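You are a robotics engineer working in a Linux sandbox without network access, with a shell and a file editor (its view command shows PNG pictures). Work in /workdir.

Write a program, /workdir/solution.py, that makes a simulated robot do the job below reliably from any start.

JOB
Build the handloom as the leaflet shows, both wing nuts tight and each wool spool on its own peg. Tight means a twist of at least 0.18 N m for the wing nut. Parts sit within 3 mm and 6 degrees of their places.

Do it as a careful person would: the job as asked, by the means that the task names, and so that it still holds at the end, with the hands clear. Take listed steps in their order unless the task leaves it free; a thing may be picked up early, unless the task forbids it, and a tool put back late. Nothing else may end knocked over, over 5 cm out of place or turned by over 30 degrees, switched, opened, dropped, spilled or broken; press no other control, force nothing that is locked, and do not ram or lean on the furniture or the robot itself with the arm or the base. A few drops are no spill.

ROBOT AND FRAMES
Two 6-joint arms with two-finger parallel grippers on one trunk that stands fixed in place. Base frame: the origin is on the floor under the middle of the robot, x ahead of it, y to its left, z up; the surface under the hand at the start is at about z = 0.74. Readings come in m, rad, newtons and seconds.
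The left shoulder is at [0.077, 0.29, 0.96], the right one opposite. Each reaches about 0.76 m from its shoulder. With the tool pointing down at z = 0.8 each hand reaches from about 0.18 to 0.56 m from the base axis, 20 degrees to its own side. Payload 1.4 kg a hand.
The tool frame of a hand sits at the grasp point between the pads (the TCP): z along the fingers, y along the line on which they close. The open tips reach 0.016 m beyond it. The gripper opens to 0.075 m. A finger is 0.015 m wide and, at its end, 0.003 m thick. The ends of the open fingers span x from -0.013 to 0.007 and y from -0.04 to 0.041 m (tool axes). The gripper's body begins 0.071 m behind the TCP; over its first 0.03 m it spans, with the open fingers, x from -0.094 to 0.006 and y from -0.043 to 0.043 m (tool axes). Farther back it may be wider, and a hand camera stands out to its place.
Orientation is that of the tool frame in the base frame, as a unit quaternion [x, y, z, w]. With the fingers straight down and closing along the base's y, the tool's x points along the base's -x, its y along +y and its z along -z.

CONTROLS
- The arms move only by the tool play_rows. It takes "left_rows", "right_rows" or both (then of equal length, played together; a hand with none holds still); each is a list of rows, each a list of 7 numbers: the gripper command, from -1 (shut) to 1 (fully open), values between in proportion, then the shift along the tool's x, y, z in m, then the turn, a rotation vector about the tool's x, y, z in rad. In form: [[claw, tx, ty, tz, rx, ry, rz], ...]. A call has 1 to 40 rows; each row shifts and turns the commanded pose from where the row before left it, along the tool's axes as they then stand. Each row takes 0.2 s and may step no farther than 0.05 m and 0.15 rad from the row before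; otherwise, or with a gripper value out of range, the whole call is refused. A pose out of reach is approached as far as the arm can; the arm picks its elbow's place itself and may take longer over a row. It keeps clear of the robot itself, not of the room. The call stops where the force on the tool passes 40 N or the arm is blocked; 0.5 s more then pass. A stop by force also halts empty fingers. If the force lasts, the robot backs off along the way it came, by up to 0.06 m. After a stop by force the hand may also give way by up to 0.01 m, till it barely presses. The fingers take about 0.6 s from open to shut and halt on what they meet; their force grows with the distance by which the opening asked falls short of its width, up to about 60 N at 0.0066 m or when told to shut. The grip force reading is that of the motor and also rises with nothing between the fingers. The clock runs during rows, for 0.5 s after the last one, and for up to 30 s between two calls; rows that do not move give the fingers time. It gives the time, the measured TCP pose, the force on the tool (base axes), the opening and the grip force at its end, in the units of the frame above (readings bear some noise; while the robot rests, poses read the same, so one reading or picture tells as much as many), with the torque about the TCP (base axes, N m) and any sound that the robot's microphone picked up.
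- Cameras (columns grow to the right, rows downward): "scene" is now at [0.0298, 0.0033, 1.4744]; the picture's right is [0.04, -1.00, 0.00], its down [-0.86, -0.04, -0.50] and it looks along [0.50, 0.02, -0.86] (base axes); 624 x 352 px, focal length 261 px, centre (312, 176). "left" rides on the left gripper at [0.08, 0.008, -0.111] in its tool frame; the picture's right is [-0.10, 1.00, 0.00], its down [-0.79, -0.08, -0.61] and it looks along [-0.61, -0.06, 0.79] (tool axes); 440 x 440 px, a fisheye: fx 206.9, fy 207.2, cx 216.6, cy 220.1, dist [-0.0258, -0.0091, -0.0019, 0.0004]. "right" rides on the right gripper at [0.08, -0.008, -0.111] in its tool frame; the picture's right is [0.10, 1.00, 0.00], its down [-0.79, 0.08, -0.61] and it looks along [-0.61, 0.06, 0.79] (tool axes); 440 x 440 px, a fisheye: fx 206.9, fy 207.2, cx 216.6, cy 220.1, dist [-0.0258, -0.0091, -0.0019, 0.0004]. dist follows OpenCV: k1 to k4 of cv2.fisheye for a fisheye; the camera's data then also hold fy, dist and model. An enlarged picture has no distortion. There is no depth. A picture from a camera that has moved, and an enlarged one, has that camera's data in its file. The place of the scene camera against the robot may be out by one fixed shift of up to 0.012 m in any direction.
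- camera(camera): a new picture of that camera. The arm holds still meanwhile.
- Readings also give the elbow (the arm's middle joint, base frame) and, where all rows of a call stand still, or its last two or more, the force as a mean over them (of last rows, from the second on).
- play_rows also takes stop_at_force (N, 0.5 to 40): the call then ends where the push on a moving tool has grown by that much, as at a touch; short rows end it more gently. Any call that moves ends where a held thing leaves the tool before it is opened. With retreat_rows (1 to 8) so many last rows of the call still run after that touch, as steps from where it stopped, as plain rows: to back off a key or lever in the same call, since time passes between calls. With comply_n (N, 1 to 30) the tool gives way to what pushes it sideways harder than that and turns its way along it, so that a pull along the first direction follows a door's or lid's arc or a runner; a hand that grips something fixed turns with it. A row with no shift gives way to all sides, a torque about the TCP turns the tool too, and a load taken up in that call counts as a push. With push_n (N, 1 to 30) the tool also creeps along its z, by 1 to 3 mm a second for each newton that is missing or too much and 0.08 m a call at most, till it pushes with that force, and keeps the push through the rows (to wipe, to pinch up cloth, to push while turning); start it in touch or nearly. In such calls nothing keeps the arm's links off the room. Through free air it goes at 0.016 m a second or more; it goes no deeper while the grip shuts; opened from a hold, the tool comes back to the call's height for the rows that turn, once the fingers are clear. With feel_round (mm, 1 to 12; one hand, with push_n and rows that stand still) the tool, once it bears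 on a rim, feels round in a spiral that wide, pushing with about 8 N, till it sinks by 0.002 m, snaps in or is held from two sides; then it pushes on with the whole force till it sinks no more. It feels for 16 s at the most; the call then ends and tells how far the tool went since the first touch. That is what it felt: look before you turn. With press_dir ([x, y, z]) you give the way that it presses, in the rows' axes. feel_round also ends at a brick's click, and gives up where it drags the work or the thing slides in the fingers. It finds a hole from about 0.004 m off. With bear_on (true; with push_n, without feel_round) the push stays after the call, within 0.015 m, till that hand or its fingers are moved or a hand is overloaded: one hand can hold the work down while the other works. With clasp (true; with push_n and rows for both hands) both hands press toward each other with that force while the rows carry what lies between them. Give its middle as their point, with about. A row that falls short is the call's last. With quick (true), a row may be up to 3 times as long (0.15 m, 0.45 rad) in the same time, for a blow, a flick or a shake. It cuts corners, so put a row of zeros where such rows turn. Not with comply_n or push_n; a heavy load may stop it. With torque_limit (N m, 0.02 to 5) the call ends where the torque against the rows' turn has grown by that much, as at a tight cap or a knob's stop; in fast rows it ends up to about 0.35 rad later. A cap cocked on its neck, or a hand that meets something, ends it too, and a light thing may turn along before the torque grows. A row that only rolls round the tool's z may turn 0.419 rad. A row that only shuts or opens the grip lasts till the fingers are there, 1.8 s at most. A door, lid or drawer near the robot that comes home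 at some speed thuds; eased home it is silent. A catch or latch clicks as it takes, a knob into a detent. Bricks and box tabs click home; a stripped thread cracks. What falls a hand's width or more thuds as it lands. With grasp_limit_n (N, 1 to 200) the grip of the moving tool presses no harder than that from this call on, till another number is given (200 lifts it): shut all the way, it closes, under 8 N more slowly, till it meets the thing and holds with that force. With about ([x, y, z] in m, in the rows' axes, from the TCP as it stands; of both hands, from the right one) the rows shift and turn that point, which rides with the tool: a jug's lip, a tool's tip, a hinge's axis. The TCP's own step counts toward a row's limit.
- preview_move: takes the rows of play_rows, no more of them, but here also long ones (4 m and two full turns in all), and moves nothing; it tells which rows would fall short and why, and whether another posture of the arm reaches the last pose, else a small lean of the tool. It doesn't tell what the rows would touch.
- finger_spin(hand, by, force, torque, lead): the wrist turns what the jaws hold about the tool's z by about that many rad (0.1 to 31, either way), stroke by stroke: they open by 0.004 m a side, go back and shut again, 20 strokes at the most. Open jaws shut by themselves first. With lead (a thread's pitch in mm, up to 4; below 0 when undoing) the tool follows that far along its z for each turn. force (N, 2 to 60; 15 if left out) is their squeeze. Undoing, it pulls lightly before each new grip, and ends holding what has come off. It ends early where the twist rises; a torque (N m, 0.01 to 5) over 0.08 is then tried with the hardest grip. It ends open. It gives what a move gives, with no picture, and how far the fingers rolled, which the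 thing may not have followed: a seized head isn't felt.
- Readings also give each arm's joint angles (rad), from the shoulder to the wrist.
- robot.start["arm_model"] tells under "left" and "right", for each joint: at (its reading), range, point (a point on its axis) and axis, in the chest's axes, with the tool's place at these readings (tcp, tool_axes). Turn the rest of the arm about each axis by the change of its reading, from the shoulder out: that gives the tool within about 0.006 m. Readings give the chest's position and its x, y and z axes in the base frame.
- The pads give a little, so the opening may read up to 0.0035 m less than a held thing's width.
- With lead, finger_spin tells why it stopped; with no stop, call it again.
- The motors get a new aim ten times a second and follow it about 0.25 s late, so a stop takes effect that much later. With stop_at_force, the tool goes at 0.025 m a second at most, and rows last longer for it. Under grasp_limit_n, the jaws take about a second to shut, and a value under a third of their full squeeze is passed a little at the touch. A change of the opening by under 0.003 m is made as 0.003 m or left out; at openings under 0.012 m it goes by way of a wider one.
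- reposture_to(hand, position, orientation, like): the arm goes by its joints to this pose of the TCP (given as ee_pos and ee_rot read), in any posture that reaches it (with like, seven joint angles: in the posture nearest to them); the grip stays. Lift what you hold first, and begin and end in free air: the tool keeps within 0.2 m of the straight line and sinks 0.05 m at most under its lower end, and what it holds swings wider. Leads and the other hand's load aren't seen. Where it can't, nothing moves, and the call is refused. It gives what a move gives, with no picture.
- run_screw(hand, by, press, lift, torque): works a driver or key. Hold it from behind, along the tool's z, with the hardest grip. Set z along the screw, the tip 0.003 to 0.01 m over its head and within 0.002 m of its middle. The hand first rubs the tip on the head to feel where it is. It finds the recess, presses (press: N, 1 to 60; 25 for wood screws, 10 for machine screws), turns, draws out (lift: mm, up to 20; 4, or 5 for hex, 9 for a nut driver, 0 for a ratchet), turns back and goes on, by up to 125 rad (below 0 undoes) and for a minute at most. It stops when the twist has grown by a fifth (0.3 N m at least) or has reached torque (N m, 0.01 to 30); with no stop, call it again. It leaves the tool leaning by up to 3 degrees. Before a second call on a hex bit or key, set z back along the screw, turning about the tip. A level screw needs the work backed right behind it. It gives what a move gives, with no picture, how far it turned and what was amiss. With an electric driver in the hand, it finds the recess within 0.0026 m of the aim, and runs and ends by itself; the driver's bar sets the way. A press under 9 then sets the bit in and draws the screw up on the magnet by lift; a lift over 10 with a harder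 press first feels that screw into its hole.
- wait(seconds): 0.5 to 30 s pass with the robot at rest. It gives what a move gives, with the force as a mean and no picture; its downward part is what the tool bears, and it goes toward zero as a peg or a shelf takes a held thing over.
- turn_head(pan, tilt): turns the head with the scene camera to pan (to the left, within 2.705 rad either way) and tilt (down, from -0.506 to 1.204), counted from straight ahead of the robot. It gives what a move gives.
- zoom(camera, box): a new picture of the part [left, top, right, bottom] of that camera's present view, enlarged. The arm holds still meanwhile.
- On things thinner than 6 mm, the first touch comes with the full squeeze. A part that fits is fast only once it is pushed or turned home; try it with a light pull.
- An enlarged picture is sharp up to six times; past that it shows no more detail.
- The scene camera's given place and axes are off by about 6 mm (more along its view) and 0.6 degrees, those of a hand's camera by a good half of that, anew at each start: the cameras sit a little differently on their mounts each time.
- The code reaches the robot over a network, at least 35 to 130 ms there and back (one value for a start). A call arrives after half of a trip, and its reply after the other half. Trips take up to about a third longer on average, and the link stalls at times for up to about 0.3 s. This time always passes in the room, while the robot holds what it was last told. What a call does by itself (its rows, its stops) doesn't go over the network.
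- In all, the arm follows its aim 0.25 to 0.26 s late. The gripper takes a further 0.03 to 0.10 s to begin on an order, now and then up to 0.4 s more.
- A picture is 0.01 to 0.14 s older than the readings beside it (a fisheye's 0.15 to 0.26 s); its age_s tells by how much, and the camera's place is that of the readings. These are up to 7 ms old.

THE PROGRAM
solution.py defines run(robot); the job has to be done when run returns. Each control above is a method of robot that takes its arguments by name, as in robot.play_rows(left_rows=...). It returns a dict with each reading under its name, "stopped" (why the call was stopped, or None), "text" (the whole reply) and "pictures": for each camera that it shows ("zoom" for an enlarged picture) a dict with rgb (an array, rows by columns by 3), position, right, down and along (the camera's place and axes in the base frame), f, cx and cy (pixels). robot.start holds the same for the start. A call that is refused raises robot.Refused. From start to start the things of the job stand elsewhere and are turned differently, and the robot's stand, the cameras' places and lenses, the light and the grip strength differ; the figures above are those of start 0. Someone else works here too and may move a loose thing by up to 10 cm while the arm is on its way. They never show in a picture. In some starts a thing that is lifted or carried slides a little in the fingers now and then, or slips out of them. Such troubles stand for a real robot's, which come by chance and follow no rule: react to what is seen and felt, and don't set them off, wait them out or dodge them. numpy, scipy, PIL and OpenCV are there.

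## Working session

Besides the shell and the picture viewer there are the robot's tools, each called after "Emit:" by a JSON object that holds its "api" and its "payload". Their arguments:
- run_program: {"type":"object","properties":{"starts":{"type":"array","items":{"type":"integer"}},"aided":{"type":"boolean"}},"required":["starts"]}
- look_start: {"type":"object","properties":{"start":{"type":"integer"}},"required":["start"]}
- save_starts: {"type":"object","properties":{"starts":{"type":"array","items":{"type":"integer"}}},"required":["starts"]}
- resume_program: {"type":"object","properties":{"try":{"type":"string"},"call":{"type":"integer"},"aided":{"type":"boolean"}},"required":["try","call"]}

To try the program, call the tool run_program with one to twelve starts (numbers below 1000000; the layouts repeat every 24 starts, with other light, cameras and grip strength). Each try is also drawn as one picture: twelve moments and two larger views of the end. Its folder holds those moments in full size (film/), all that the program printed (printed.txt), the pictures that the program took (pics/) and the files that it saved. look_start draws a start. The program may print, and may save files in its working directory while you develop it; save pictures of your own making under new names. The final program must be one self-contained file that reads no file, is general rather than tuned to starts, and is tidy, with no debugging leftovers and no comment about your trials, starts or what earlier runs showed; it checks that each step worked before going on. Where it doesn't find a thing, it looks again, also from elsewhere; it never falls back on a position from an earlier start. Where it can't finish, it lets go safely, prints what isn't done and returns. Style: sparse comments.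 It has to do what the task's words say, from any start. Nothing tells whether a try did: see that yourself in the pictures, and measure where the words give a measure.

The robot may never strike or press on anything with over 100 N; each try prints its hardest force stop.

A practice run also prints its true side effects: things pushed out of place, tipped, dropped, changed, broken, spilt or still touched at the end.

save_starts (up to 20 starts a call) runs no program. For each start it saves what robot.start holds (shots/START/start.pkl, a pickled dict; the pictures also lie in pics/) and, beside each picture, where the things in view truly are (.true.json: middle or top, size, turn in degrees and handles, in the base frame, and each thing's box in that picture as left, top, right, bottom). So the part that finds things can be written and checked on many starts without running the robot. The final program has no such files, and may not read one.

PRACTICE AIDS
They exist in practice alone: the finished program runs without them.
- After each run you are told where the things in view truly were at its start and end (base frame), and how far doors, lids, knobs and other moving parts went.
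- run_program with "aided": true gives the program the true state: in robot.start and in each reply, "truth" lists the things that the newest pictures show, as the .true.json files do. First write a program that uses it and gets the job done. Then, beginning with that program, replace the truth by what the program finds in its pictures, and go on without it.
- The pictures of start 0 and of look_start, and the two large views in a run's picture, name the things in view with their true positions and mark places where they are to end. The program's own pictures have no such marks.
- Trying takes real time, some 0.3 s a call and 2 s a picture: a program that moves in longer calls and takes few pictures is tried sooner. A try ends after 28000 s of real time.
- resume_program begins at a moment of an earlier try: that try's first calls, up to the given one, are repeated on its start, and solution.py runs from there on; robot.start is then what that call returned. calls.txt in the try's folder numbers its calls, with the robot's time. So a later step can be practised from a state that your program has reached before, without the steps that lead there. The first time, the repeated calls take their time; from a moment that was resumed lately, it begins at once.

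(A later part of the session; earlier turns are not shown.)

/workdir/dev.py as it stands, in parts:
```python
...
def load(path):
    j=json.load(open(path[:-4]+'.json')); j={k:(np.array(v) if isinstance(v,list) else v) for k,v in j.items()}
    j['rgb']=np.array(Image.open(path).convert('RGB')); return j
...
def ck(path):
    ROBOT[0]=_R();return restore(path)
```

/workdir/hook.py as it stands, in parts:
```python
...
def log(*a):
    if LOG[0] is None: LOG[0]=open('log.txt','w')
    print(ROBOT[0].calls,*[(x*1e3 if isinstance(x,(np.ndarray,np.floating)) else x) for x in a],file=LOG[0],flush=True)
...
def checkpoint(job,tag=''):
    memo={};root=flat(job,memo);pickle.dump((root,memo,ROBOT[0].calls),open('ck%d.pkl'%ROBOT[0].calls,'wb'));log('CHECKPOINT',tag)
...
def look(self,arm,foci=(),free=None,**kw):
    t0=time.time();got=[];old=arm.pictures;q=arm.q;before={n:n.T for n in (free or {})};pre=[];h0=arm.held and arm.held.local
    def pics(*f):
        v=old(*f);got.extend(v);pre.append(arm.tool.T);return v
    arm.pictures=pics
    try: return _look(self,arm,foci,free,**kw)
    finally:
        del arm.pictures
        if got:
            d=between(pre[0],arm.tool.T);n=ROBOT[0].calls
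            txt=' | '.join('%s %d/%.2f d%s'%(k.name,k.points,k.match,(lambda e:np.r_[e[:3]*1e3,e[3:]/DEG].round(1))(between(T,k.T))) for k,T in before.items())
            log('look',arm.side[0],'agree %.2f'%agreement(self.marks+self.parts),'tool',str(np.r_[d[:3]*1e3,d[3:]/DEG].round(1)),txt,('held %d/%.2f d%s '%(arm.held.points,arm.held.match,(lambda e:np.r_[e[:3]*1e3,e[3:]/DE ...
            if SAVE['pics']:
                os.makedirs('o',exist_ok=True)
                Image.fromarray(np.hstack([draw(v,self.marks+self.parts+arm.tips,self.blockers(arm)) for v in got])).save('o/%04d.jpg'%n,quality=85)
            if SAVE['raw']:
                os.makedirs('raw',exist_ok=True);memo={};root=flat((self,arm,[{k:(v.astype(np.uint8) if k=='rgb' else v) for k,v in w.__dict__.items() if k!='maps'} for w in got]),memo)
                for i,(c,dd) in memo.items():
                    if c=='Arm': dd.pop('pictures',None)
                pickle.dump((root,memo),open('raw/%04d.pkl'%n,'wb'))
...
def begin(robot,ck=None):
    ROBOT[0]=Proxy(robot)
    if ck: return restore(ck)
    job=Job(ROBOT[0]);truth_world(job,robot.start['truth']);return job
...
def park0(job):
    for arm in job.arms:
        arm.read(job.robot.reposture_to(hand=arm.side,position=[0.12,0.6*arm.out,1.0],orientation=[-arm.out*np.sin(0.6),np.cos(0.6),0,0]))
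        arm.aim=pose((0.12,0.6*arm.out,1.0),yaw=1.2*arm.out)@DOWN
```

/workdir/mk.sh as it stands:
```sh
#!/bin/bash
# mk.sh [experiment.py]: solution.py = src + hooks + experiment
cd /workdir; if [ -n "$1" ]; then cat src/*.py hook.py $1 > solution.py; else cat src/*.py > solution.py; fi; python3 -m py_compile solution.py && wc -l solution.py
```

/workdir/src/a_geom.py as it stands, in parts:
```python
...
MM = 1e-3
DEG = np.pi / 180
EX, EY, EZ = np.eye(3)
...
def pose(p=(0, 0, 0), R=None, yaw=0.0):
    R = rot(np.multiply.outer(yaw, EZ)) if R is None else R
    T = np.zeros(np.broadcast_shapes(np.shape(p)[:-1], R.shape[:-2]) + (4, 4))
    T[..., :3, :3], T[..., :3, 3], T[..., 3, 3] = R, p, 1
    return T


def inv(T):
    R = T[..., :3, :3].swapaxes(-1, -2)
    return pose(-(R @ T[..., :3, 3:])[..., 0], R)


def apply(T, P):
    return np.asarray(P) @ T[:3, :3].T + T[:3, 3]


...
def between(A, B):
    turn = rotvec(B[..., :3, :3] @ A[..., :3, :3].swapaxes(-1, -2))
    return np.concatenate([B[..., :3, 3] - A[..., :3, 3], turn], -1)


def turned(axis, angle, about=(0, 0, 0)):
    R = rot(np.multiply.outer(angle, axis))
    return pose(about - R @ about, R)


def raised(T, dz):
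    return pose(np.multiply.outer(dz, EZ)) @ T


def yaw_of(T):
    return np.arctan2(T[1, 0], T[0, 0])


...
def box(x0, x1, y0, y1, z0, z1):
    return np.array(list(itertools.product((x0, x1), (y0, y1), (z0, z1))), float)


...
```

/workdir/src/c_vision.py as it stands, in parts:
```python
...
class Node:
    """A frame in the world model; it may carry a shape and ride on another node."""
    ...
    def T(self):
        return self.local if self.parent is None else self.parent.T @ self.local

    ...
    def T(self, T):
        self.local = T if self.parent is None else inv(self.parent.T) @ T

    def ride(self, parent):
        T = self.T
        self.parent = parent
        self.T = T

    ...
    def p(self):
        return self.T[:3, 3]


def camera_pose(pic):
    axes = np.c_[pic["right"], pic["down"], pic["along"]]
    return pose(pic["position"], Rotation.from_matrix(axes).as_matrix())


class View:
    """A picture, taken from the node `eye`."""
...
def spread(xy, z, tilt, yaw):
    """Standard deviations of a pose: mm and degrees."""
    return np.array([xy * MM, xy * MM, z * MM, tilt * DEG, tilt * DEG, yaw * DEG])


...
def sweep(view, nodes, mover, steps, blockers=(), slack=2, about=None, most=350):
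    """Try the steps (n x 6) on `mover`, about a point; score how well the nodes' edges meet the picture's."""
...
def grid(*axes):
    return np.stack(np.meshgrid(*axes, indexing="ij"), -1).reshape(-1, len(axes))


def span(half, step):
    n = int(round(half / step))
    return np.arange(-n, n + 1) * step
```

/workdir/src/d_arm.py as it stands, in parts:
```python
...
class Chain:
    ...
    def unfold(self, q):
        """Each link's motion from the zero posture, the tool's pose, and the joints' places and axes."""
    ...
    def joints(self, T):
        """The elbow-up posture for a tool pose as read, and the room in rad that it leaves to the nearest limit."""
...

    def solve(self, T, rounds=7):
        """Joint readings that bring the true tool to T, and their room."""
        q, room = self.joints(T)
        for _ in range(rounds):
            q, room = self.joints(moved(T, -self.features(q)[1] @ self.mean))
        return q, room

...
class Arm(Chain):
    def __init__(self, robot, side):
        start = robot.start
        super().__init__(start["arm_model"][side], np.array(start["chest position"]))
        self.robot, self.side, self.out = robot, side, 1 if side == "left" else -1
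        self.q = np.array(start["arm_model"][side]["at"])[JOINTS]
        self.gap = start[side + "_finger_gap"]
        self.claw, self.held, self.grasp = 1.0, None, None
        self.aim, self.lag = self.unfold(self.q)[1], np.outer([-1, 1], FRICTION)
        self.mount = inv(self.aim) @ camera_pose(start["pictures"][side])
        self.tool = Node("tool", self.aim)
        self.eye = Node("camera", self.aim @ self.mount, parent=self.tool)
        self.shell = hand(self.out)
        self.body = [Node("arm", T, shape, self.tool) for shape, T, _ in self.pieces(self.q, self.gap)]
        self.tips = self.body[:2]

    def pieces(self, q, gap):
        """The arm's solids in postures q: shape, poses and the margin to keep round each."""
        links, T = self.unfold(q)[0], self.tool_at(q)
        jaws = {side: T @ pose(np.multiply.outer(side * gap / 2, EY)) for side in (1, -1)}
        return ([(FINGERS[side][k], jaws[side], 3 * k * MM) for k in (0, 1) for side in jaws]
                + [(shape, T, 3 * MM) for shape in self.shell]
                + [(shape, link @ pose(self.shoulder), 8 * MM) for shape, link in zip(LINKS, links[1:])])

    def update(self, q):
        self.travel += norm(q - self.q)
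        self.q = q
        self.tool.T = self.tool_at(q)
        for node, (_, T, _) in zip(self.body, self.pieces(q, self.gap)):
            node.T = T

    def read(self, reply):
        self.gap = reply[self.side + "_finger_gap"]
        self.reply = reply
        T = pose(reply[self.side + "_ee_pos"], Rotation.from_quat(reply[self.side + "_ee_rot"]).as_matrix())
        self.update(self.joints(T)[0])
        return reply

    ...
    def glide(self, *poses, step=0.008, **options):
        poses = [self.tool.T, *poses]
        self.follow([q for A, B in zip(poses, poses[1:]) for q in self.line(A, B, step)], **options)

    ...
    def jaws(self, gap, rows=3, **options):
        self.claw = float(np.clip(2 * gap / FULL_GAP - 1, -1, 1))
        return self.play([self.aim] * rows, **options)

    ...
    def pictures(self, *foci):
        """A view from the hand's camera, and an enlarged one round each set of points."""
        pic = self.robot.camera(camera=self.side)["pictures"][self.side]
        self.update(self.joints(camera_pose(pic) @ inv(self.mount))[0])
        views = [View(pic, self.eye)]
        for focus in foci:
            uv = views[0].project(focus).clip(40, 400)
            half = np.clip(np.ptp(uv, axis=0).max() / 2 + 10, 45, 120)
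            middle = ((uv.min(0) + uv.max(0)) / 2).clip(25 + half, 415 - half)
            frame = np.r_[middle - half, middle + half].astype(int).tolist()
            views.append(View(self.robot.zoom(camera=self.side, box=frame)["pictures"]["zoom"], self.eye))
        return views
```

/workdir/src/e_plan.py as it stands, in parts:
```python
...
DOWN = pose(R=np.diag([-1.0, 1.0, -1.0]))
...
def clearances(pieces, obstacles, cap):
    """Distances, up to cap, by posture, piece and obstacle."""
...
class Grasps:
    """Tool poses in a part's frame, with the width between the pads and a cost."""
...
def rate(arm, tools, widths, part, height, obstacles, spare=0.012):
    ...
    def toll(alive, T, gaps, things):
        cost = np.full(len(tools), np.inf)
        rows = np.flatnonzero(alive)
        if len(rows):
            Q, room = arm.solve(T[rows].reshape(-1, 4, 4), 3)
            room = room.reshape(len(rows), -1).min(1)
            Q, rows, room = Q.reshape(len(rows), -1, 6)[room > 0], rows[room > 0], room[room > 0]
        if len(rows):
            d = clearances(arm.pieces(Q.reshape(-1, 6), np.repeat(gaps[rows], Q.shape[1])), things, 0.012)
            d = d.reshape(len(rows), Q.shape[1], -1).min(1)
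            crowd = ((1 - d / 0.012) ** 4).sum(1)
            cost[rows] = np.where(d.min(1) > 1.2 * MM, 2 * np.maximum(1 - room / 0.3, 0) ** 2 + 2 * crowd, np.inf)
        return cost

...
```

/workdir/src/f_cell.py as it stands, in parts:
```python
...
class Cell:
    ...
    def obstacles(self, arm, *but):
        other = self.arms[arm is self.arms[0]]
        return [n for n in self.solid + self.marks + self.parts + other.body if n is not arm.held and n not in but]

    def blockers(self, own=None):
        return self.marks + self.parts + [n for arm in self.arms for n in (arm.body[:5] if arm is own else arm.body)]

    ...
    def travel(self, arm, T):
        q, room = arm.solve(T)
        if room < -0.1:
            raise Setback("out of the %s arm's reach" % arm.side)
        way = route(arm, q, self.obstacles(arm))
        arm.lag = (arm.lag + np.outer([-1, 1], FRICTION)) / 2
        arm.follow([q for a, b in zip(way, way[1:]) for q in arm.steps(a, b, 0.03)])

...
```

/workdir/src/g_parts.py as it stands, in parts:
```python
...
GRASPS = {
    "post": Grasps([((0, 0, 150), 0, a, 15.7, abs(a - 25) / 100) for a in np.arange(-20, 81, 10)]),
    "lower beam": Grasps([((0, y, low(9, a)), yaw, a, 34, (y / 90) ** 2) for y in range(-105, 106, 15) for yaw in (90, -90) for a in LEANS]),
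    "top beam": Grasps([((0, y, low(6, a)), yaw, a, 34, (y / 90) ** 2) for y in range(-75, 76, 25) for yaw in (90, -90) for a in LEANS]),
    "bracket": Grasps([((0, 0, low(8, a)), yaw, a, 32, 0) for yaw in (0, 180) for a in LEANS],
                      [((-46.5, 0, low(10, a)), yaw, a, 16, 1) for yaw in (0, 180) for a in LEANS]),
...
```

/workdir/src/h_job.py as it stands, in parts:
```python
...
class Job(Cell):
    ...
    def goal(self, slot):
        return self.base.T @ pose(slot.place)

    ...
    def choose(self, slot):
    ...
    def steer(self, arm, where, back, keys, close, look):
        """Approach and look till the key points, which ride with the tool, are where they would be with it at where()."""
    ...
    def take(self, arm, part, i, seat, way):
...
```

```bash
cd /workdir && cat > /tmp/t.py <<'EOF'
from dev import *
class R: pass
for s in (0,1,2):
  r=R();r.start=pickle.load(open(f'shots/{s}/start.pkl','rb'))
  for h in ('left','right'):
    a=Arm(r,h);T=pose(r.start[h+'_ee_pos'],Rotation.from_quat(r.start[h+'_ee_rot']).as_matrix())
    print(between(T,a.aim)*1e3,(inv(T)@camera_pose(r.start['pictures'][h]))[:3,3]*1e3,r.start[h+'_ee_pos'],r.start[h+'_ee_rot'],(a.joints(T)[0]-a.q)*1e3)
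print(r.start['pictures']['left']['position'],r.start['pictures']['left']['right'])
job=ck('runs/023_start0/ck395.pkl')
arm=job.arms[1];slot=job.slots[8];part=[p for p in job.parts if p.kind=='nut'][0]
G=GRASPS['nut'].T[5];T=job.goal(slot)@pose(yaw=30*DEG)
obs=job.obstacles(arm,part)+[Node('ghost',T,part.shape)]
d=clearances(arm.pieces(arm.solve((T@G)[None])[0],np.array([0.029])),obs,0.012)[0]
for i,j in zip(*np.where(d<0.004)): print(i,obs[j].name,d[i,j]*1e3)
EOF
./py /tmp/t.py
```

```text
[ 0.1  -0.17 -0.    0.94 -1.69  0.19] [  80.85    9.23 -111.67] [0.3044, 0.1373, 0.972] [0.001, 1.0, -0.009, 0.003] [-1.11  0.1   0.09  0.85 -1.66 -1.28]
[ 0.11 -0.23 -0.1  -0.09  0.48 -1.6 ] [  79.69   -8.42 -111.08] [0.2701, -0.0523, 1.0047] [-0.002, 1.0, 0.003, 0.007] [ 0.94  0.02 -0.54  0.11  0.26 -0.66]
[ 0.27 -0.04 -0.    0.11 -0.11  0.55] [  80.84    9.   -111.62] [0.316, 0.1082, 0.9719] [0.001, 1.0, 0.007, -0.001] [ 0.3  -0.85  1.15 -0.27 -0.15 -0.25]
[ 0.18  0.11 -0.2   1.12 -0.83  0.51] [  79.61   -8.24 -110.87] [0.23, -0.4986, 0.9702] [0.002, 1.0, -0.001, -0.002] [ 0.03 -0.27 -0.37  0.49  1.39  0.54]
[ 0.21 -0.15 -0.1   0.42 -0.52 -0.9 ] [  81.06    7.35 -111.51] [0.2713, 0.4511, 0.9955] [-0.003, 1.0, 0.007, 0.0] [-0.95  0.18 -0.52  1.   -0.1  -0.05]
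[-0.3  -0.21 -0.3  -0.68 -0.61 -0.38] [  80.92   -7.13 -110.91] [0.255, -0.4747, 0.97] [0.002, 1.0, -0.005, -0.002] [ 1.11  1.42 -2.64  2.12 -0.19  0.73]
[0.19 0.46 1.11] [0.09 1.   0.01]
0 dark top beam 0.20911542012697418
1 dark top beam 0.267224220394241
```

```bash
cd /workdir && python3 - <<'EOF'
p='hook.py';s=open(p).read()
s=s.replace("t0=time.time();got=[];","t0=time.time();T0=arm.tool.T;got=[];")
s=s.replace("log('look',arm.side[0],","log('look',arm.side[0],'creep',str((between(T0,pre[0])[:3]*1e3).round(1)),")
open(p,'w').write(s)
p='src/d_arm.py';s=open(p).read()
s=s.replace("rounds=7","rounds=4")
open(p,'w').write(s)
p='src/e_plan.py';s=open(p).read()
s=s.replace("arm.solve(T[rows].reshape(-1, 4, 4), 3)","arm.solve(T[rows].reshape(-1, 4, 4), 2)")
open(p,'w').write(s)
EOF
cat > x/e6.py <<'EOF'
@guarded
def run(robot):
    job=begin(robot,'/workdir/runs/023_start0/ck395.pkl');park0(job)
    slot=job.slots[8];slot.place=np.array([40,-100,200])*MM;slot.gates=np.array([[4,0.5]])*MM
    GRASPS['nut']=Grasps([((0,0,7.6),0,0,17,0)])
    arm,part,i,seat,way,place,way_out=job.choose(slot)
    log('plan',arm.side,part.p,place[:3,0])
    job.take(arm,part,i,seat,way);checkpoint(job,'nut held')
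    seat=inv(job.base.T)@place
    at=lambda dz:raised(job.base.T@seat,dz)@inv(part.local)
    look=lambda:job.look(arm,[part.p+box(-20,20,-20,20,-15,20)*MM],{job.base:spread(0.5,0.05,0.05,0.3)})
    job.travel(arm,at(0.025));look()
    job.steer(arm,lambda:at(0.008),0.014*EZ,lambda:apply(part.local,slot.keys),0.5*MM,look)
    checkpoint(job,'nut over stud')
    arm.glide(at(0.0),step=0.002);look();log('nut at',apply(inv(job.base.T),part.p))
    checkpoint(job,'nut on stud')
EOF
./mk.sh x/e6.py
```

```text
1256 solution.py
```

Emit:
{"api": "resume_program", "payload": {"try": "023_start0", "call": 395, "aided": true}}

```text
start 0: the program ran to its end; ended at 660 s after 44 calls; force stops 0; side effects: lm nut0 is still touched; picture: runs/024_start0/film.png
truly, at the start (base frame, m): loom post middle [0.454, -0.19, 0.846], turned -90.0 degrees; forked bracket middle [0.488, 0.186, 0.756], turned -136.0 degrees; loom post middle [0.526, -0.19, 0.846], turned -90.0 degrees; forked bracket middle [0.446, 0.342, 0.756], turned 96.0 degrees; thick lower beam middle [0.528, 0.01, 0.765], turned -90.0 degrees; heddle rod middle [0.405, -0.309, 0.761], turned 0.0 degrees; dark top beam middle [0.458, 0.01, 0.762], turned -90.0 degrees; red wool spool middle [0.417, 0.285, 0.771], turned -95.0 degrees; blue wool spool middle [0.287, 0.35, 0.771], turned 112.0 degrees; cream wool spool middle [0.527, 0.345, 0.771], turned -80.0 degrees; orange wool spool middle [0.316, 0.278, 0.771], turned 155.0 degrees; wing nut middle [0.269, -0.184, 0.756], turned 97.0 degrees; wing nut middle [0.337, -0.199, 0.756], turned -147.0 degrees; loom base middle [0.33, 0.01, 0.774], turned -90.0 degrees; blue tray middle [0.405, 0.01, 0.753], turned -90.0 degrees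; loom leaflet middle [0.71, 0.019, 0.873], turned -91.0 degrees
truly, at the end (base frame, m): loom post middle [0.37, -0.09, 0.851], turned 0.0 degrees; forked bracket middle [0.353, -0.09, 0.867], turned -90.0 degrees; loom post middle [0.37, 0.11, 0.851], turned 0.0 degrees; forked bracket middle [0.446, 0.342, 0.756], turned 96.0 degrees; thick lower beam middle [0.37, 0.01, 0.799], turned -90.0 degrees; heddle rod middle [0.405, -0.309, 0.761], turned 0.0 degrees; dark top beam middle [0.371, 0.012, 0.93], turned -90.0 degrees; red wool spool middle [0.417, 0.285, 0.771], turned -95.0 degrees; blue wool spool middle [0.287, 0.35, 0.771], turned 112.0 degrees; cream wool spool middle [0.527, 0.345, 0.771], turned -80.0 degrees; orange wool spool middle [0.316, 0.278, 0.771], turned 155.0 degrees; wing nut middle [0.37, -0.09, 0.957], turned -30.0 degrees; wing nut middle [0.337, -0.199, 0.756], turned -147.0 degrees; loom base middle [0.33, 0.01, 0.774], turned -90.0 degrees; blue tray middle [0.405, 0.01, 0.753], turned -90.0 degrees; loom leaflet middle [0.71, 0.019, 0.873], turned -91.0 degrees
```

```bash
cd /workdir; cut -c1-230 runs/024_start0/log.txt | head -70
```

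```text
397 plan right [ 269. -184.  746.] [-863.74  503.93   -3.  ]
399   move r 22 miss [2.6 1.2 2.1 0.5 0.  0.2] F [4.21, -0.14, -0.62] gap 28.6
401 look r creep [0.8 0.1 0.2] agree 0.86 tool [-0.6 -1.4 -0.9  0.1  0.2 -0.4] wing nut 163/0.86 d[-0.2  0.2  0.  -0.   0.   0.4]  1.5s
402   move r 10 miss [ 0.2  1.2  0.3  0.5  0.1 -0. ] F [0.36, -1.15, 3.15] gap 28.6
404 look r creep [0.8 0.4 0.2] agree 0.83 tool [-0.7 -0.   0.5  0.2  0.1 -0. ] wing nut 167/0.87 d[-0.5 -0.1  0.  -0.   0.1 -0.1]  1.2s
404   steer [-0.76 -1.7  -1.06]
405   move r 9 miss [-0.4  1.2 -0.2  0.5 -0.   0.1] F [0.08, -0.37, 3.01] gap 28.6
407 look r creep [ 1.  -0.1  0.3] agree 0.87 tool [-0.4  0.5 -0.6 -0.1  0.1  0.1] wing nut 191/0.93 d[ 0.1 -0.   0.  -0.  -0.   0.4]  1.1s
407   steer [-0.05 -1.63  0.57]
408   move r 9 miss [-0.5 -0.8 -0.3  0.3 -0.1 -0. ] F [0.65, -1.29, 2.97] gap 28.6
410 look r creep [ 0.7 -0.1  0.1] agree 0.88 tool [ 0.2 -0.5  0.1 -0.  -0.1 -0.1] wing nut 197/0.96 d[-0.1  0.1  0.  -0.   0.  -0.6]  1.2s
410   steer [-0.55  1.38  0.14]
411   move r 9 miss [ 0.   0.3 -0.7 -0.2 -0.1  0.2] F [0.54, -0.57, 2.69] gap 28.6
413 look r creep [0.8 0.1 0.4] agree 0.87 tool [-0.  -0.2 -0.1 -0.   0.  -0. ] wing nut 210/0.95 d[-0.   0.   0.  -0.   0.1 -0.2]  1.4s
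413   steer [-0.73 -0.11  0.48]
415   move r 11 miss [-0.6 -0.4  0.5 -0.1 -0.   0. ] F [0.49, -0.36, -3.94] gap 15.8
417 look r creep [ 1.   0.1 -0. ] agree 0.87 tool [ 0.6  0.5 -0.   0.  -0.1  0. ]  held 178/0.97 d[-0.1 -0.  -0.  -0.   0.1 -0.1] est-true [-0.3  0.2 -0.2] tilt 0.2/0 1.6s
417 CHECKPOINT nut held
419   move r 41 miss [-1.1  0.  -0.4 -0.   0.3 -0. ] F [-3.32, -3.49, -2.83] gap 15.8
421 look r creep [ 0.8 -0.9  0.4] agree 0.85 tool [ 0.1 -0.1  2.6  0.2 -0.4 -0.2] base 212/0.97 d[-0.   0.1  0.   0.1  0.   0.3] held 170/0.97 d[ 0.   0.1 -0.   0.   0.   0.1] est-true [-0.1 -0.4  0.3] tilt 0.2/0 2.1s
422   move r 8 miss [ 0.1 -1.1  0.7 -0.2 -0.   0. ] F [1.25, 0.04, 1.98] gap 15.8
424 look r creep [ 0.6 -1.  -0.3] agree 0.83 tool [-0.4  0.3  0.1 -0.   0.1  0. ] base 143/0.87 d[ 0.2  0.1  0.   0.  -0.  -0.1] held 170/0.99 d[ 0.1 -0.1 -0.   0.   0.1 -0.1] est-true [-0.1 -0.2  0.1] tilt 0.3/0 1.5s
424   steer [-0.28  1.9  -0.58]
425   move r 9 miss [-0.3  0.3 -0.3 -0.1  0.  -0. ] F [-1.08, -2.02, 0.19] gap 15.8
427 look r creep [ 0.6 -1.  -0.1] agree 0.83 tool [ 0.1  0.2  0.   0.   0.  -0. ] base 144/0.84 d[ 0.   0.1  0.   0.  -0.  -0. ] held 170/0.96 d[ 0.  -0.  -0.   0.   0.1 -0. ] est-true [-0.1  0.1  0.2] tilt 0.1/0 1.6s
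427   steer [-0.4   0.63  0.39]
428   move r 9 miss [-0.6 -0.2 -1.1 -0.   0.2 -0.1] F [1.49, 0.98, 1.97] gap 15.8
430 look r creep [ 1.  -1.2 -0. ] agree 0.86 tool [-0.1  0.2 -0.2 -0.   0.1 -0. ] base 143/0.80 d[ 0.1 -0.   0.   0.  -0.  -0. ] held 170/1.00 d[ 0.   0.  -0.  -0.   0.1  0. ] est-true [-0.3  0.4  0.3] tilt 0.2/1 1.5s
430   steer [-0.18  1.21  1.26]
431   move r 9 miss [-0.1  0.7  0.2  0.1  0.   0. ] F [1.29, 0.67, 2.1] gap 15.8
433 look r creep [ 0.9 -1.1  0. ] agree 0.84 tool [-0.   0.1  0.  -0.  -0.   0. ] base 143/0.81 d[ 0.1  0.   0.  -0.  -0.   0. ] held 171/0.98 d[ 0.  -0.  -0.   0.   0.1  0. ] est-true [ 0.3  0.3 -0.1] tilt 0.2/1 1.6s
433   steer [-0.7   0.33 -0.29]
434   move r 9 miss [-1.3 -0.1 -1.2 -0.3  0.1 -0. ] F [2.19, 1.19, 1.79] gap 15.8
436 look r creep [ 0.8 -1.   0. ] agree 0.85 tool [ 0.1 -0.  -0.1 -0.  -0.  -0. ] base 143/0.83 d[-0. -0.  0. -0. -0.  0.] held 170/0.99 d[ 0.   0.  -0.  -0.   0.1 -0. ] est-true [0.1 0.4 0.4] tilt 0.2/1 1.5s
436   steer [0.43 1.27 1.22]
436 CHECKPOINT nut over stud
437   move r 4 miss [ 0.  -0.2  1.9 -0.  -0.1 -0.2] F [1.16, 1.45, 2.05] gap 15.8
439 look r creep [ 0.9 -1.1  0.1] agree 0.88 tool [-0.3  0.8 -0.   0.   0.   0.1] base 146/0.86 d[ 0.2 -0.   0.   0.  -0.  -0.1] held 171/0.96 d[-0. -0. -0.  0.  0. -0.] est-true [0.1 0.1 0.6] tilt 0.2/1 1.9s
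439 nut at [  40.61 -100.5   201.99]
439 CHECKPOINT nut on stud
```

```bash
cd /workdir && tail -4 runs/024_start0/calls.txt | cut -c1-400; ls runs/024_start0 runs/024_start0/pics | head -30; cat runs/024_start0/pics/$(ls runs/024_start0/pics | grep right.json | tail -1); echo; cat start0/pics/000_right.json
```

```text
436 657.2 s zoom
437 659.6 s play_rows
438 659.7 s camera
439 659.8 s zoom
runs/024_start0:
calls.txt
ck417.pkl
ck436.pkl
ck439.pkl
film
film.png
log.txt
o
pics
printed.txt
solution.py

runs/024_start0/pics:
444_right.json
444_right.png
445_zoom.json
445_zoom.png
447_right.json
447_right.png
448_zoom.json
448_zoom.png
451_right.json
451_right.png
452_zoom.json
452_zoom.png
454_right.json
454_right.png
455_zoom.json
455_zoom.png
{"position": [0.439, -0.1194, 1.0782], "right": [-0.4068, -0.9117, -0.0564], "down": [-0.7383, 0.2918, 0.6082], "along": [-0.538, 0.2891, -0.7918], "f": 206.9, "cx": 216.6, "cy": 220.1, "fy": 207.2, "dist": [-0.0258, -0.0091, -0.0019, 0.0004], "model": "fisheye", "age_s": 0.21}
{"position": [0.1889, -0.0617, 1.1146], "right": [-0.1005, 0.9949, 0.0045], "down": [0.779, 0.0759, 0.6224], "along": [0.6189, 0.0661, -0.7826], "f": 206.9, "cx": 216.6, "cy": 220.1, "fy": 207.2, "dist": [-0.0258, -0.0091, -0.0019, 0.0004], "model": "fisheye", "age_s": 0.231}
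```

View /workdir/runs/024_start0/o/0439.jpg

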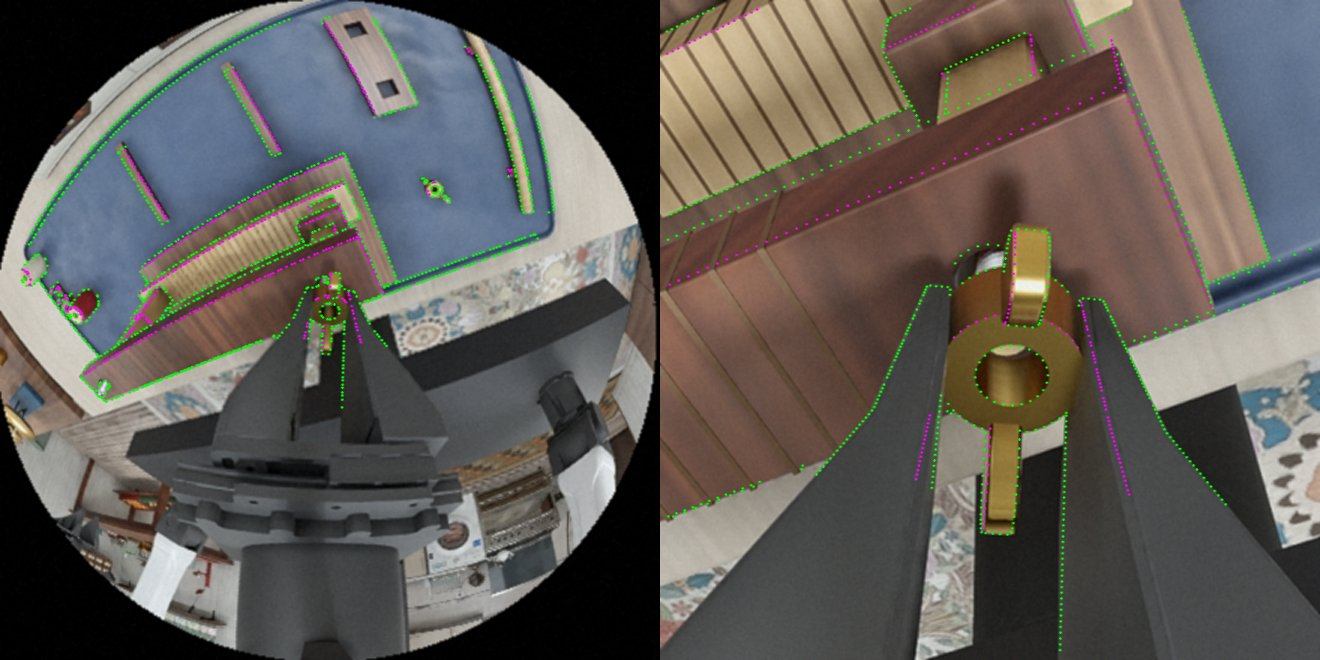

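```bash
cd /workdir && cat > x/e7.py <<'EOF'
@guarded
def run(robot):
    job=begin(robot,'/workdir/runs/024_start0/ck439.pkl');arm=job.arms[1];part=arm.held
    R=job.robot
    def nut(): return [(t['centre'],t['yaw'],t['tilt']) for t in R.truth if 'nut' in t['name'] and t['centre'][2]>0.9]
    def look(tag):
        r=R.last;
        job.look(arm,[part.p+box(-20,20,-20,20,-15,20)*MM],{job.base:spread(0.5,0.05,0.05,0.3)})
        log(tag,apply(inv(job.base.T),part.p),nut(),'M',r.get('right_moment'),'F',r.get('right_force'))
    r=arm.read(R.wait(seconds=0.5))
    pic=R.camera(camera='right')['pictures']['right'];T=pose(r['right_ee_pos'],Rotation.from_quat(r['right_ee_rot']).as_matrix())
    log('mount',between(arm.mount,inv(T)@camera_pose(pic)),between(T,arm.unfold(arm.joints(T)[0])[1]),[t for t in R.truth if 'nut' in t['name']])
    look('start')
    axis=job.base.T@pose((0.04,-0.1,0.2))
    T0=arm.tool.T
    arm.glide(raised(T0,-0.004),step=0.002);look('pressed')
    T1=raised(arm.tool.T,-0.002)
    for a in (30,60,90):
        arm.glide(turned(EZ,-a*DEG,axis[:3,3])@T1,step=0.006);look('turn %d'%a);log(R.last['text'][:300].replace('\n',' | ') if a==30 else '')
    checkpoint(job,'turned')
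    arm.glide(raised(arm.tool.T,0.005),step=0.002);look('pulled')
    arm.glide(raised(arm.tool.T,-0.004),step=0.002)
    for k in range(3):
        r=R.finger_spin(hand='right',by=6.28,force=15,lead=1.25);arm.read(r);log(r['text'].replace('\n',' | '))
        R.camera(camera='right');log(nut())
EOF
./mk.sh x/e7.py
```

```text
1265 solution.py
```

Emit:
{"api": "resume_program", "payload": {"try": "024_start0", "call": 439, "aided": true}}

```text
start 0: the program ran to its end; ended at 758 s after 26 calls; force stops 0; side effects: lm upper is still touched; picture: runs/025_start0/film.png
truly, at the start (base frame, m): loom post middle [0.454, -0.19, 0.846], turned -90.0 degrees; forked bracket middle [0.488, 0.186, 0.756], turned -136.0 degrees; loom post middle [0.526, -0.19, 0.846], turned -90.0 degrees; forked bracket middle [0.446, 0.342, 0.756], turned 96.0 degrees; thick lower beam middle [0.528, 0.01, 0.765], turned -90.0 degrees; heddle rod middle [0.405, -0.309, 0.761], turned 0.0 degrees; dark top beam middle [0.458, 0.01, 0.762], turned -90.0 degrees; red wool spool middle [0.417, 0.285, 0.771], turned -95.0 degrees; blue wool spool middle [0.287, 0.35, 0.771], turned 112.0 degrees; cream wool spool middle [0.527, 0.345, 0.771], turned -80.0 degrees; orange wool spool middle [0.316, 0.278, 0.771], turned 155.0 degrees; wing nut middle [0.269, -0.184, 0.756], turned 97.0 degrees; wing nut middle [0.337, -0.199, 0.756], turned -147.0 degrees; loom base middle [0.33, 0.01, 0.774], turned -90.0 degrees; blue tray middle [0.405, 0.01, 0.753], turned -90.0 degrees; loom leaflet middle [0.71, 0.019, 0.873], turned -91.0 degrees
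truly, at the end (base frame, m): loom post middle [0.378, -0.087, 0.851], turned 7.0 degrees; forked bracket middle [0.361, -0.089, 0.867], turned -83.0 degrees; loom post middle [0.352, 0.112, 0.851], turned 7.0 degrees; forked bracket middle [0.445, 0.342, 0.756], turned 96.0 degrees; thick lower beam middle [0.366, 0.013, 0.799], turned -82.0 degrees; heddle rod middle [0.405, -0.309, 0.761], turned 0.0 degrees; dark top beam middle [0.363, 0.012, 0.93], turned -82.0 degrees; red wool spool middle [0.417, 0.285, 0.771], turned -95.0 degrees; blue wool spool middle [0.286, 0.35, 0.771], turned 112.0 degrees; cream wool spool middle [0.527, 0.345, 0.771], turned -80.0 degrees; orange wool spool middle [0.316, 0.278, 0.771], turned 155.0 degrees; wing nut middle [0.377, -0.087, 0.955], turned 115.0 degrees; wing nut middle [0.337, -0.199, 0.756], turned -147.0 degrees; loom base middle [0.327, 0.008, 0.774], turned -83.0 degrees; blue tray middle [0.405, 0.01, 0.753], turned -90.0 degrees; loom leaflet middle [0.71, 0.019, 0.873], turned -91.0 degrees
```

```bash
cd /workdir; grep -v " look " runs/025_start0/log.txt | cut -c1-900
```

```text
441 mount [ 1.15  0.55  0.06 -0.9  -2.01  0.69] [-0.04 -0.03  0.01  0.   -0.   -0.  ] [{'name': 'wing nut', 'centre': [0.37, -0.091, 0.957], 'size': [0.041, 0.017, 0.02], 'yaw': -30.0, 'tilt': 0, 'foot_top_z': [0.947, 0.967]}, {'name': 'wing nut', 'centre': [0.337, -0.199, 0.756], 'size': [0.041, 0.017, 0.02], 'yaw': -147.0, 'tilt': 0, 'foot_top_z': [0.746, 0.766]}]
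443 start [  40.97 -100.87  201.43] [([0.37, -0.091, 0.957], -30.0, 0)] M [0.05, 0.04, 0.05] F [1.0, 0.3, 1.3]
444   move r 3 miss [-0.8  1.4  2.  -0.1 -0.1  0.1] F [1.23, -0.03, 2.74] gap 15.8
446 pressed [  40.88 -100.96  199.77] [([0.37, -0.091, 0.955], -30.0, 0)] M [-0.03, 0.1, 0.07] F [1.0, 1.2, 2.8]
447   move r 11 miss [-0.   0.3  2.   0.  -0.1  0.4] F [-2.67, -2.83, -1.27] gap 15.8
449 turn 30 [  40.52 -101.47  199.88] [([0.37, -0.091, 0.955], -59.0, 0)] M [0.01, 0.0, 0.07] F [-2.9, -3.1, -0.3]
449 time_s: 667.2 | left_ee_pos: [0.1193, 0.6017, 1.0013] | left_ee_rot: [-0.564, 0.826, 0.008, 0.003] | left_force: [-0.5, -1.7, 0.3] | left_mean force: [-0.8, -1.73, -0.23] | left_moment: [0.05, 0.01, 0.02] | left_finger_gap: 0.0473 | left_grasp_force: 0.1 | left_joint angles: [-1.351, 0.295, 0.0, 1.398, 1.433, 1.578
450   move r 12 miss [ 0.5 -0.4  1.9  0.  -0.3  0.6] F [-5.9, -3.75, -2.81] gap 15.8
452 turn 60 [  39.75 -101.27  199.52] [([0.369, -0.091, 0.955], -89.0, 1)] M [0.01, -0.02, 0.05] F [-5.8, -2.5, -1.9]
452 
453   move r 12 miss [ 0.1 -0.3  1.9  0.4 -0.2  0.7] F [-5.43, -3.1, -2.35] gap 15.8
455 turn 90 [  39.75 -100.84  199.75] [([0.369, -0.091, 0.955], -119.0, 1)] M [0.03, 0.03, 0.12] F [-3.8, -2.7, -2.2]
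455 
455 CHECKPOINT turned
456   move r 3 miss [ 0.2  0.9 -4.5 -0.4  0.3 -0.6] F [-5.93, -4.6, -4.64] gap 15.8
458 pulled [  40.49 -100.41  199.77] [([0.369, -0.09, 0.955], -120.0, 0)] M [0.06, -0.05, 0.11] F [-4.8, -4.1, -4.2]
459   move r 3 miss [ 0.5  0.9  3.7  0.2 -0.4  0.1] F [5.2, 4.23, 6.35] gap 15.8
460 STOPPED finger_spin the arm has no room for the strokes
460 time_s: 706.3 | left_ee_pos: [0.1196, 0.6016, 1.0009] | left_ee_rot: [-0.564, 0.826, 0.007, 0.002] | left_force: [-0.3, -0.8, 0.0] | left_moment: [0.05, 0.02, -0.02] | left_finger_gap: 0.0473 | left_grasp_force: 0.1 | left_joint angles: [-1.351, 0.297, 0.0, 1.398, 1.435, 1.578, -0.152] | left_elbow: [0.081, 0.395, 1.2121] | right_ee_pos: [0.3702, -0.0874, 0.9585] | right_ee_rot: [0.703, 0.71, 0.033, -0.003] | right_force: [3.1, 1.7, 1.0] | right_moment: [-0.06, 0.01, 0.06] | right_finger_gap: 0.0156 | right_grasp_force: 15.6 | right_joint angles: [0.485, 0.257, 0.0, 1.632, 1.192, 1.546, 2.049] | right_elbow: [0.1371, -0.2591, 1.2149] | chest position: [0.0001, -0.0001, 0.96] | chest axes: [[1.0, 0.0, 0.0], [0.0, 1.0, 0.0], [0.0, 0.0, 1.0]] | head pan, tilt: [0.042, 1.044] | fingers rolled: 2.147 | strokes: 5 | stopped: the arm has no room for the strokes
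461 [([0.371, -0.09, 0.954], 108.0, 0)]
462 STOPPED finger_spin the arm has no room for the strokes
462 time_s: 727.9 | left_ee_pos: [0.1197, 0.6017, 1.0005] | left_ee_rot: [-0.564, 0.826, 0.007, 0.002] | left_force: [-0.7, -1.0, -0.9] | left_moment: [0.04, 0.0, 0.0] | left_finger_gap: 0.0473 | left_grasp_force: 0.1 | left_joint angles: [-1.351, 0.298, 0.0, 1.398, 1.435, 1.578, -0.152] | left_elbow: [0.081, 0.395, 1.2121] | right_ee_pos: [0.3703, -0.0884, 0.9585] | right_ee_rot: [0.707, 0.707, 0.039, -0.009] | right_force: [2.7, 3.4, 2.3] | right_moment: [-0.06, -0.04, 0.03] | right_finger_gap: 0.0156 | right_grasp_force: 11.7 | right_joint angles: [0.476, 0.25, 0.0, 1.644, 1.182, 1.529, 2.047] | right_elbow: [0.136, -0.2609, 1.2161] | chest position: [0.0001, -0.0001, 0.96] | chest axes: [[1.0, 0.0, 0.0], [0.0, 1.0, 0.0], [0.0, 0.0, 1.0]] | head pan, tilt: [0.042, 1.044] | fingers rolled: 0.052 | strokes: 3 | stopped: the arm has no room for the strokes
463 [([0.371, -0.09, 0.954], 108.0, 0)]
464 STOPPED finger_spin the arm has no room for the strokes
464 time_s: 758.0 | left_ee_pos: [0.1198, 0.6016, 1.0003] | left_ee_rot: [-0.564, 0.826, 0.005, 0.002] | left_force: [-0.4, -1.4, -0.3] | left_moment: [0.02, -0.02, 0.0] | left_finger_gap: 0.0473 | left_grasp_force: 0.1 | left_joint angles: [-1.349, 0.298, 0.0, 1.398, 1.435, 1.578, -0.152] | left_elbow: [0.081, 0.395, 1.2121] | right_ee_pos: [0.3752, -0.0868, 0.9497] | right_ee_rot: [0.644, 0.764, 0.043, 0.001] | right_force: [4.0, 0.9, 0.7] | right_moment: [0.05, 0.05, -0.01] | right_finger_gap: 0.0339 | right_grasp_force: 13.0 | right_joint angles: [0.469, 0.286, 0.0, 1.63, 1.143, 1.539, 1.873] | right_elbow: [0.1442, -0.2569, 1.213] | chest position: [0.0001, -0.0001, 0.96] | chest axes: [[1.0, 0.0, 0.0], [0.0, 1.0, 0.0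], [0.0, 0.0, 1.0]] | head pan, tilt: [0.042, 1.044] | fingers rolled: 0.052 | strokes: 3 | stopped: the arm has no room for the strokes
465 [([0.377, -0.087, 0.955], 115.0, 1)]
```

```bash
cd /workdir && python3 - <<'EOF'
p='src/d_arm.py';s=open(p).read()
s=s.replace('''        self.mount = inv(self.aim) @ camera_pose(start["pictures"][side])
        self.tool = Node("tool", self.aim)
        self.eye = Node("camera", self.aim @ self.mount, parent=self.tool)
''','''        self.tool = Node("tool", self.aim)
        self.eye = Node("camera", camera_pose(start["pictures"][side]), parent=self.tool)
''')
s=s.replace('''        pic = self.robot.camera(camera=self.side)["pictures"][self.side]
        self.update(self.joints(camera_pose(pic) @ inv(self.mount))[0])
        views = [View(pic, self.eye)]
''','''        views = [View(self.robot.camera(camera=self.side)["pictures"][self.side], self.eye)]
''')
open(p,'w').write(s)
EOF
cat > x/e8.py <<'EOF'
@guarded
def run(robot):
    job=begin(robot,'/workdir/runs/025_start0/ck455.pkl');arm=job.arms[1];part=arm.held
    R=job.robot
    def nut(): return [(t['centre'],t['yaw'],t['tilt']) for t in R.truth if 'nut' in t['name'] and t['centre'][2]>0.9]
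    def look(tag,spin=False):
        r=R.last;focus=[part.p+box(-20,20,-20,20,-5,20)*MM]
        if spin:
            v=arm.pictures(*focus)[1];T0=part.T;sc=[]
            for a in np.arange(0,180,6)*DEG:
                part.T=T0@pose(yaw=a);sc.append(sweep(v,[part],part,grid([0],[0],span(2,1)*MM,[0],[0],[0]),job.blockers(arm),3).max())
            part.T=T0@pose(yaw=np.argmax(sc)*6*DEG)
        job.look(arm,focus,{job.base:spread(0.5,0.05,0.05,0.3),part:spread(1,1.5,1,5)})
        log(tag,apply(inv(job.base.T),part.p),'yaw %.0f'%(yaw_of(part.T)/DEG),nut(),'M',r.get('right_moment'),'F',r.get('right_force'))
    arm.held=None;part.ride(job.base);arm.jaws(0.03,rows=4)
    arm.glide(raised(arm.tool.T,0.03),step=0.004);look('free')
    arm.jaws(0.0,rows=5,grasp_limit_n=10)
    Rt=pose(yaw=30*DEG)@turned(EY,-25*DEG)@DOWN@pose(-np.array([3.5,0,11])*MM)
    at=lambda a,h:pose(part.p+np.array([15.5*np.cos(a),15.5*np.sin(a),h])*MM)@Rt
    for k in range(7):
        a0=yaw_of(part.T)+np.pi/2
        if k==0: job.travel(arm,at(a0,40));look('over')
        turns=2 if k<3 else 1
        arm.glide(at(a0,30),at(a0,14.5),*[at(a0-a,14.5) for a in np.arange(1,16*turns+1)*np.pi/8],step=0.007)
        log('F',R.last['right_force'])
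        arm.glide(raised(arm.tool.T,0.02),at(30*DEG,40),step=0.007);look('cranked %d'%turns,True);checkpoint(job)
        if apply(inv(job.base.T),part.p)[2]<0.1925: break
EOF
./mk.sh x/e8.py
```

```text
1264 solution.py
```

Emit:
{"api": "resume_program", "payload": {"try": "025_start0", "call": 455, "aided": true}}

```text
start 0: the program ran to its end; ended at 777 s after 53 calls; force stops 0; side effects: none; picture: runs/026_start0/film.png
truly, at the start (base frame, m): loom post middle [0.454, -0.19, 0.846], turned -90.0 degrees; forked bracket middle [0.488, 0.186, 0.756], turned -136.0 degrees; loom post middle [0.526, -0.19, 0.846], turned -90.0 degrees; forked bracket middle [0.446, 0.342, 0.756], turned 96.0 degrees; thick lower beam middle [0.528, 0.01, 0.765], turned -90.0 degrees; heddle rod middle [0.405, -0.309, 0.761], turned 0.0 degrees; dark top beam middle [0.458, 0.01, 0.762], turned -90.0 degrees; red wool spool middle [0.417, 0.285, 0.771], turned -95.0 degrees; blue wool spool middle [0.287, 0.35, 0.771], turned 112.0 degrees; cream wool spool middle [0.527, 0.345, 0.771], turned -80.0 degrees; orange wool spool middle [0.316, 0.278, 0.771], turned 155.0 degrees; wing nut middle [0.269, -0.184, 0.756], turned 97.0 degrees; wing nut middle [0.337, -0.199, 0.756], turned -147.0 degrees; loom base middle [0.33, 0.01, 0.774], turned -90.0 degrees; blue tray middle [0.405, 0.01, 0.753], turned -90.0 degrees; loom leaflet middle [0.71, 0.019, 0.873], turned -91.0 degrees
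truly, at the end (base frame, m): loom post middle [0.37, -0.09, 0.851], turned 0.0 degrees; forked bracket middle [0.353, -0.09, 0.867], turned -90.0 degrees; loom post middle [0.37, 0.111, 0.851], turned 0.0 degrees; forked bracket middle [0.446, 0.342, 0.756], turned 96.0 degrees; thick lower beam middle [0.371, 0.011, 0.799], turned -90.0 degrees; heddle rod middle [0.405, -0.309, 0.761], turned 0.0 degrees; dark top beam middle [0.37, 0.01, 0.93], turned -90.0 degrees; red wool spool middle [0.417, 0.285, 0.771], turned -95.0 degrees; blue wool spool middle [0.287, 0.35, 0.771], turned 112.0 degrees; cream wool spool middle [0.527, 0.345, 0.771], turned -80.0 degrees; orange wool spool middle [0.316, 0.278, 0.771], turned 155.0 degrees; wing nut middle [0.37, -0.09, 0.955], turned -168.0 degrees; wing nut middle [0.337, -0.199, 0.756], turned -147.0 degrees; loom base middle [0.33, 0.01, 0.774], turned -90.0 degrees; blue tray middle [0.405, 0.01, 0.753], turned -90.0 degrees; loom leaflet middle [0.71, 0.019, 0.873], turned -91.0 degrees
```

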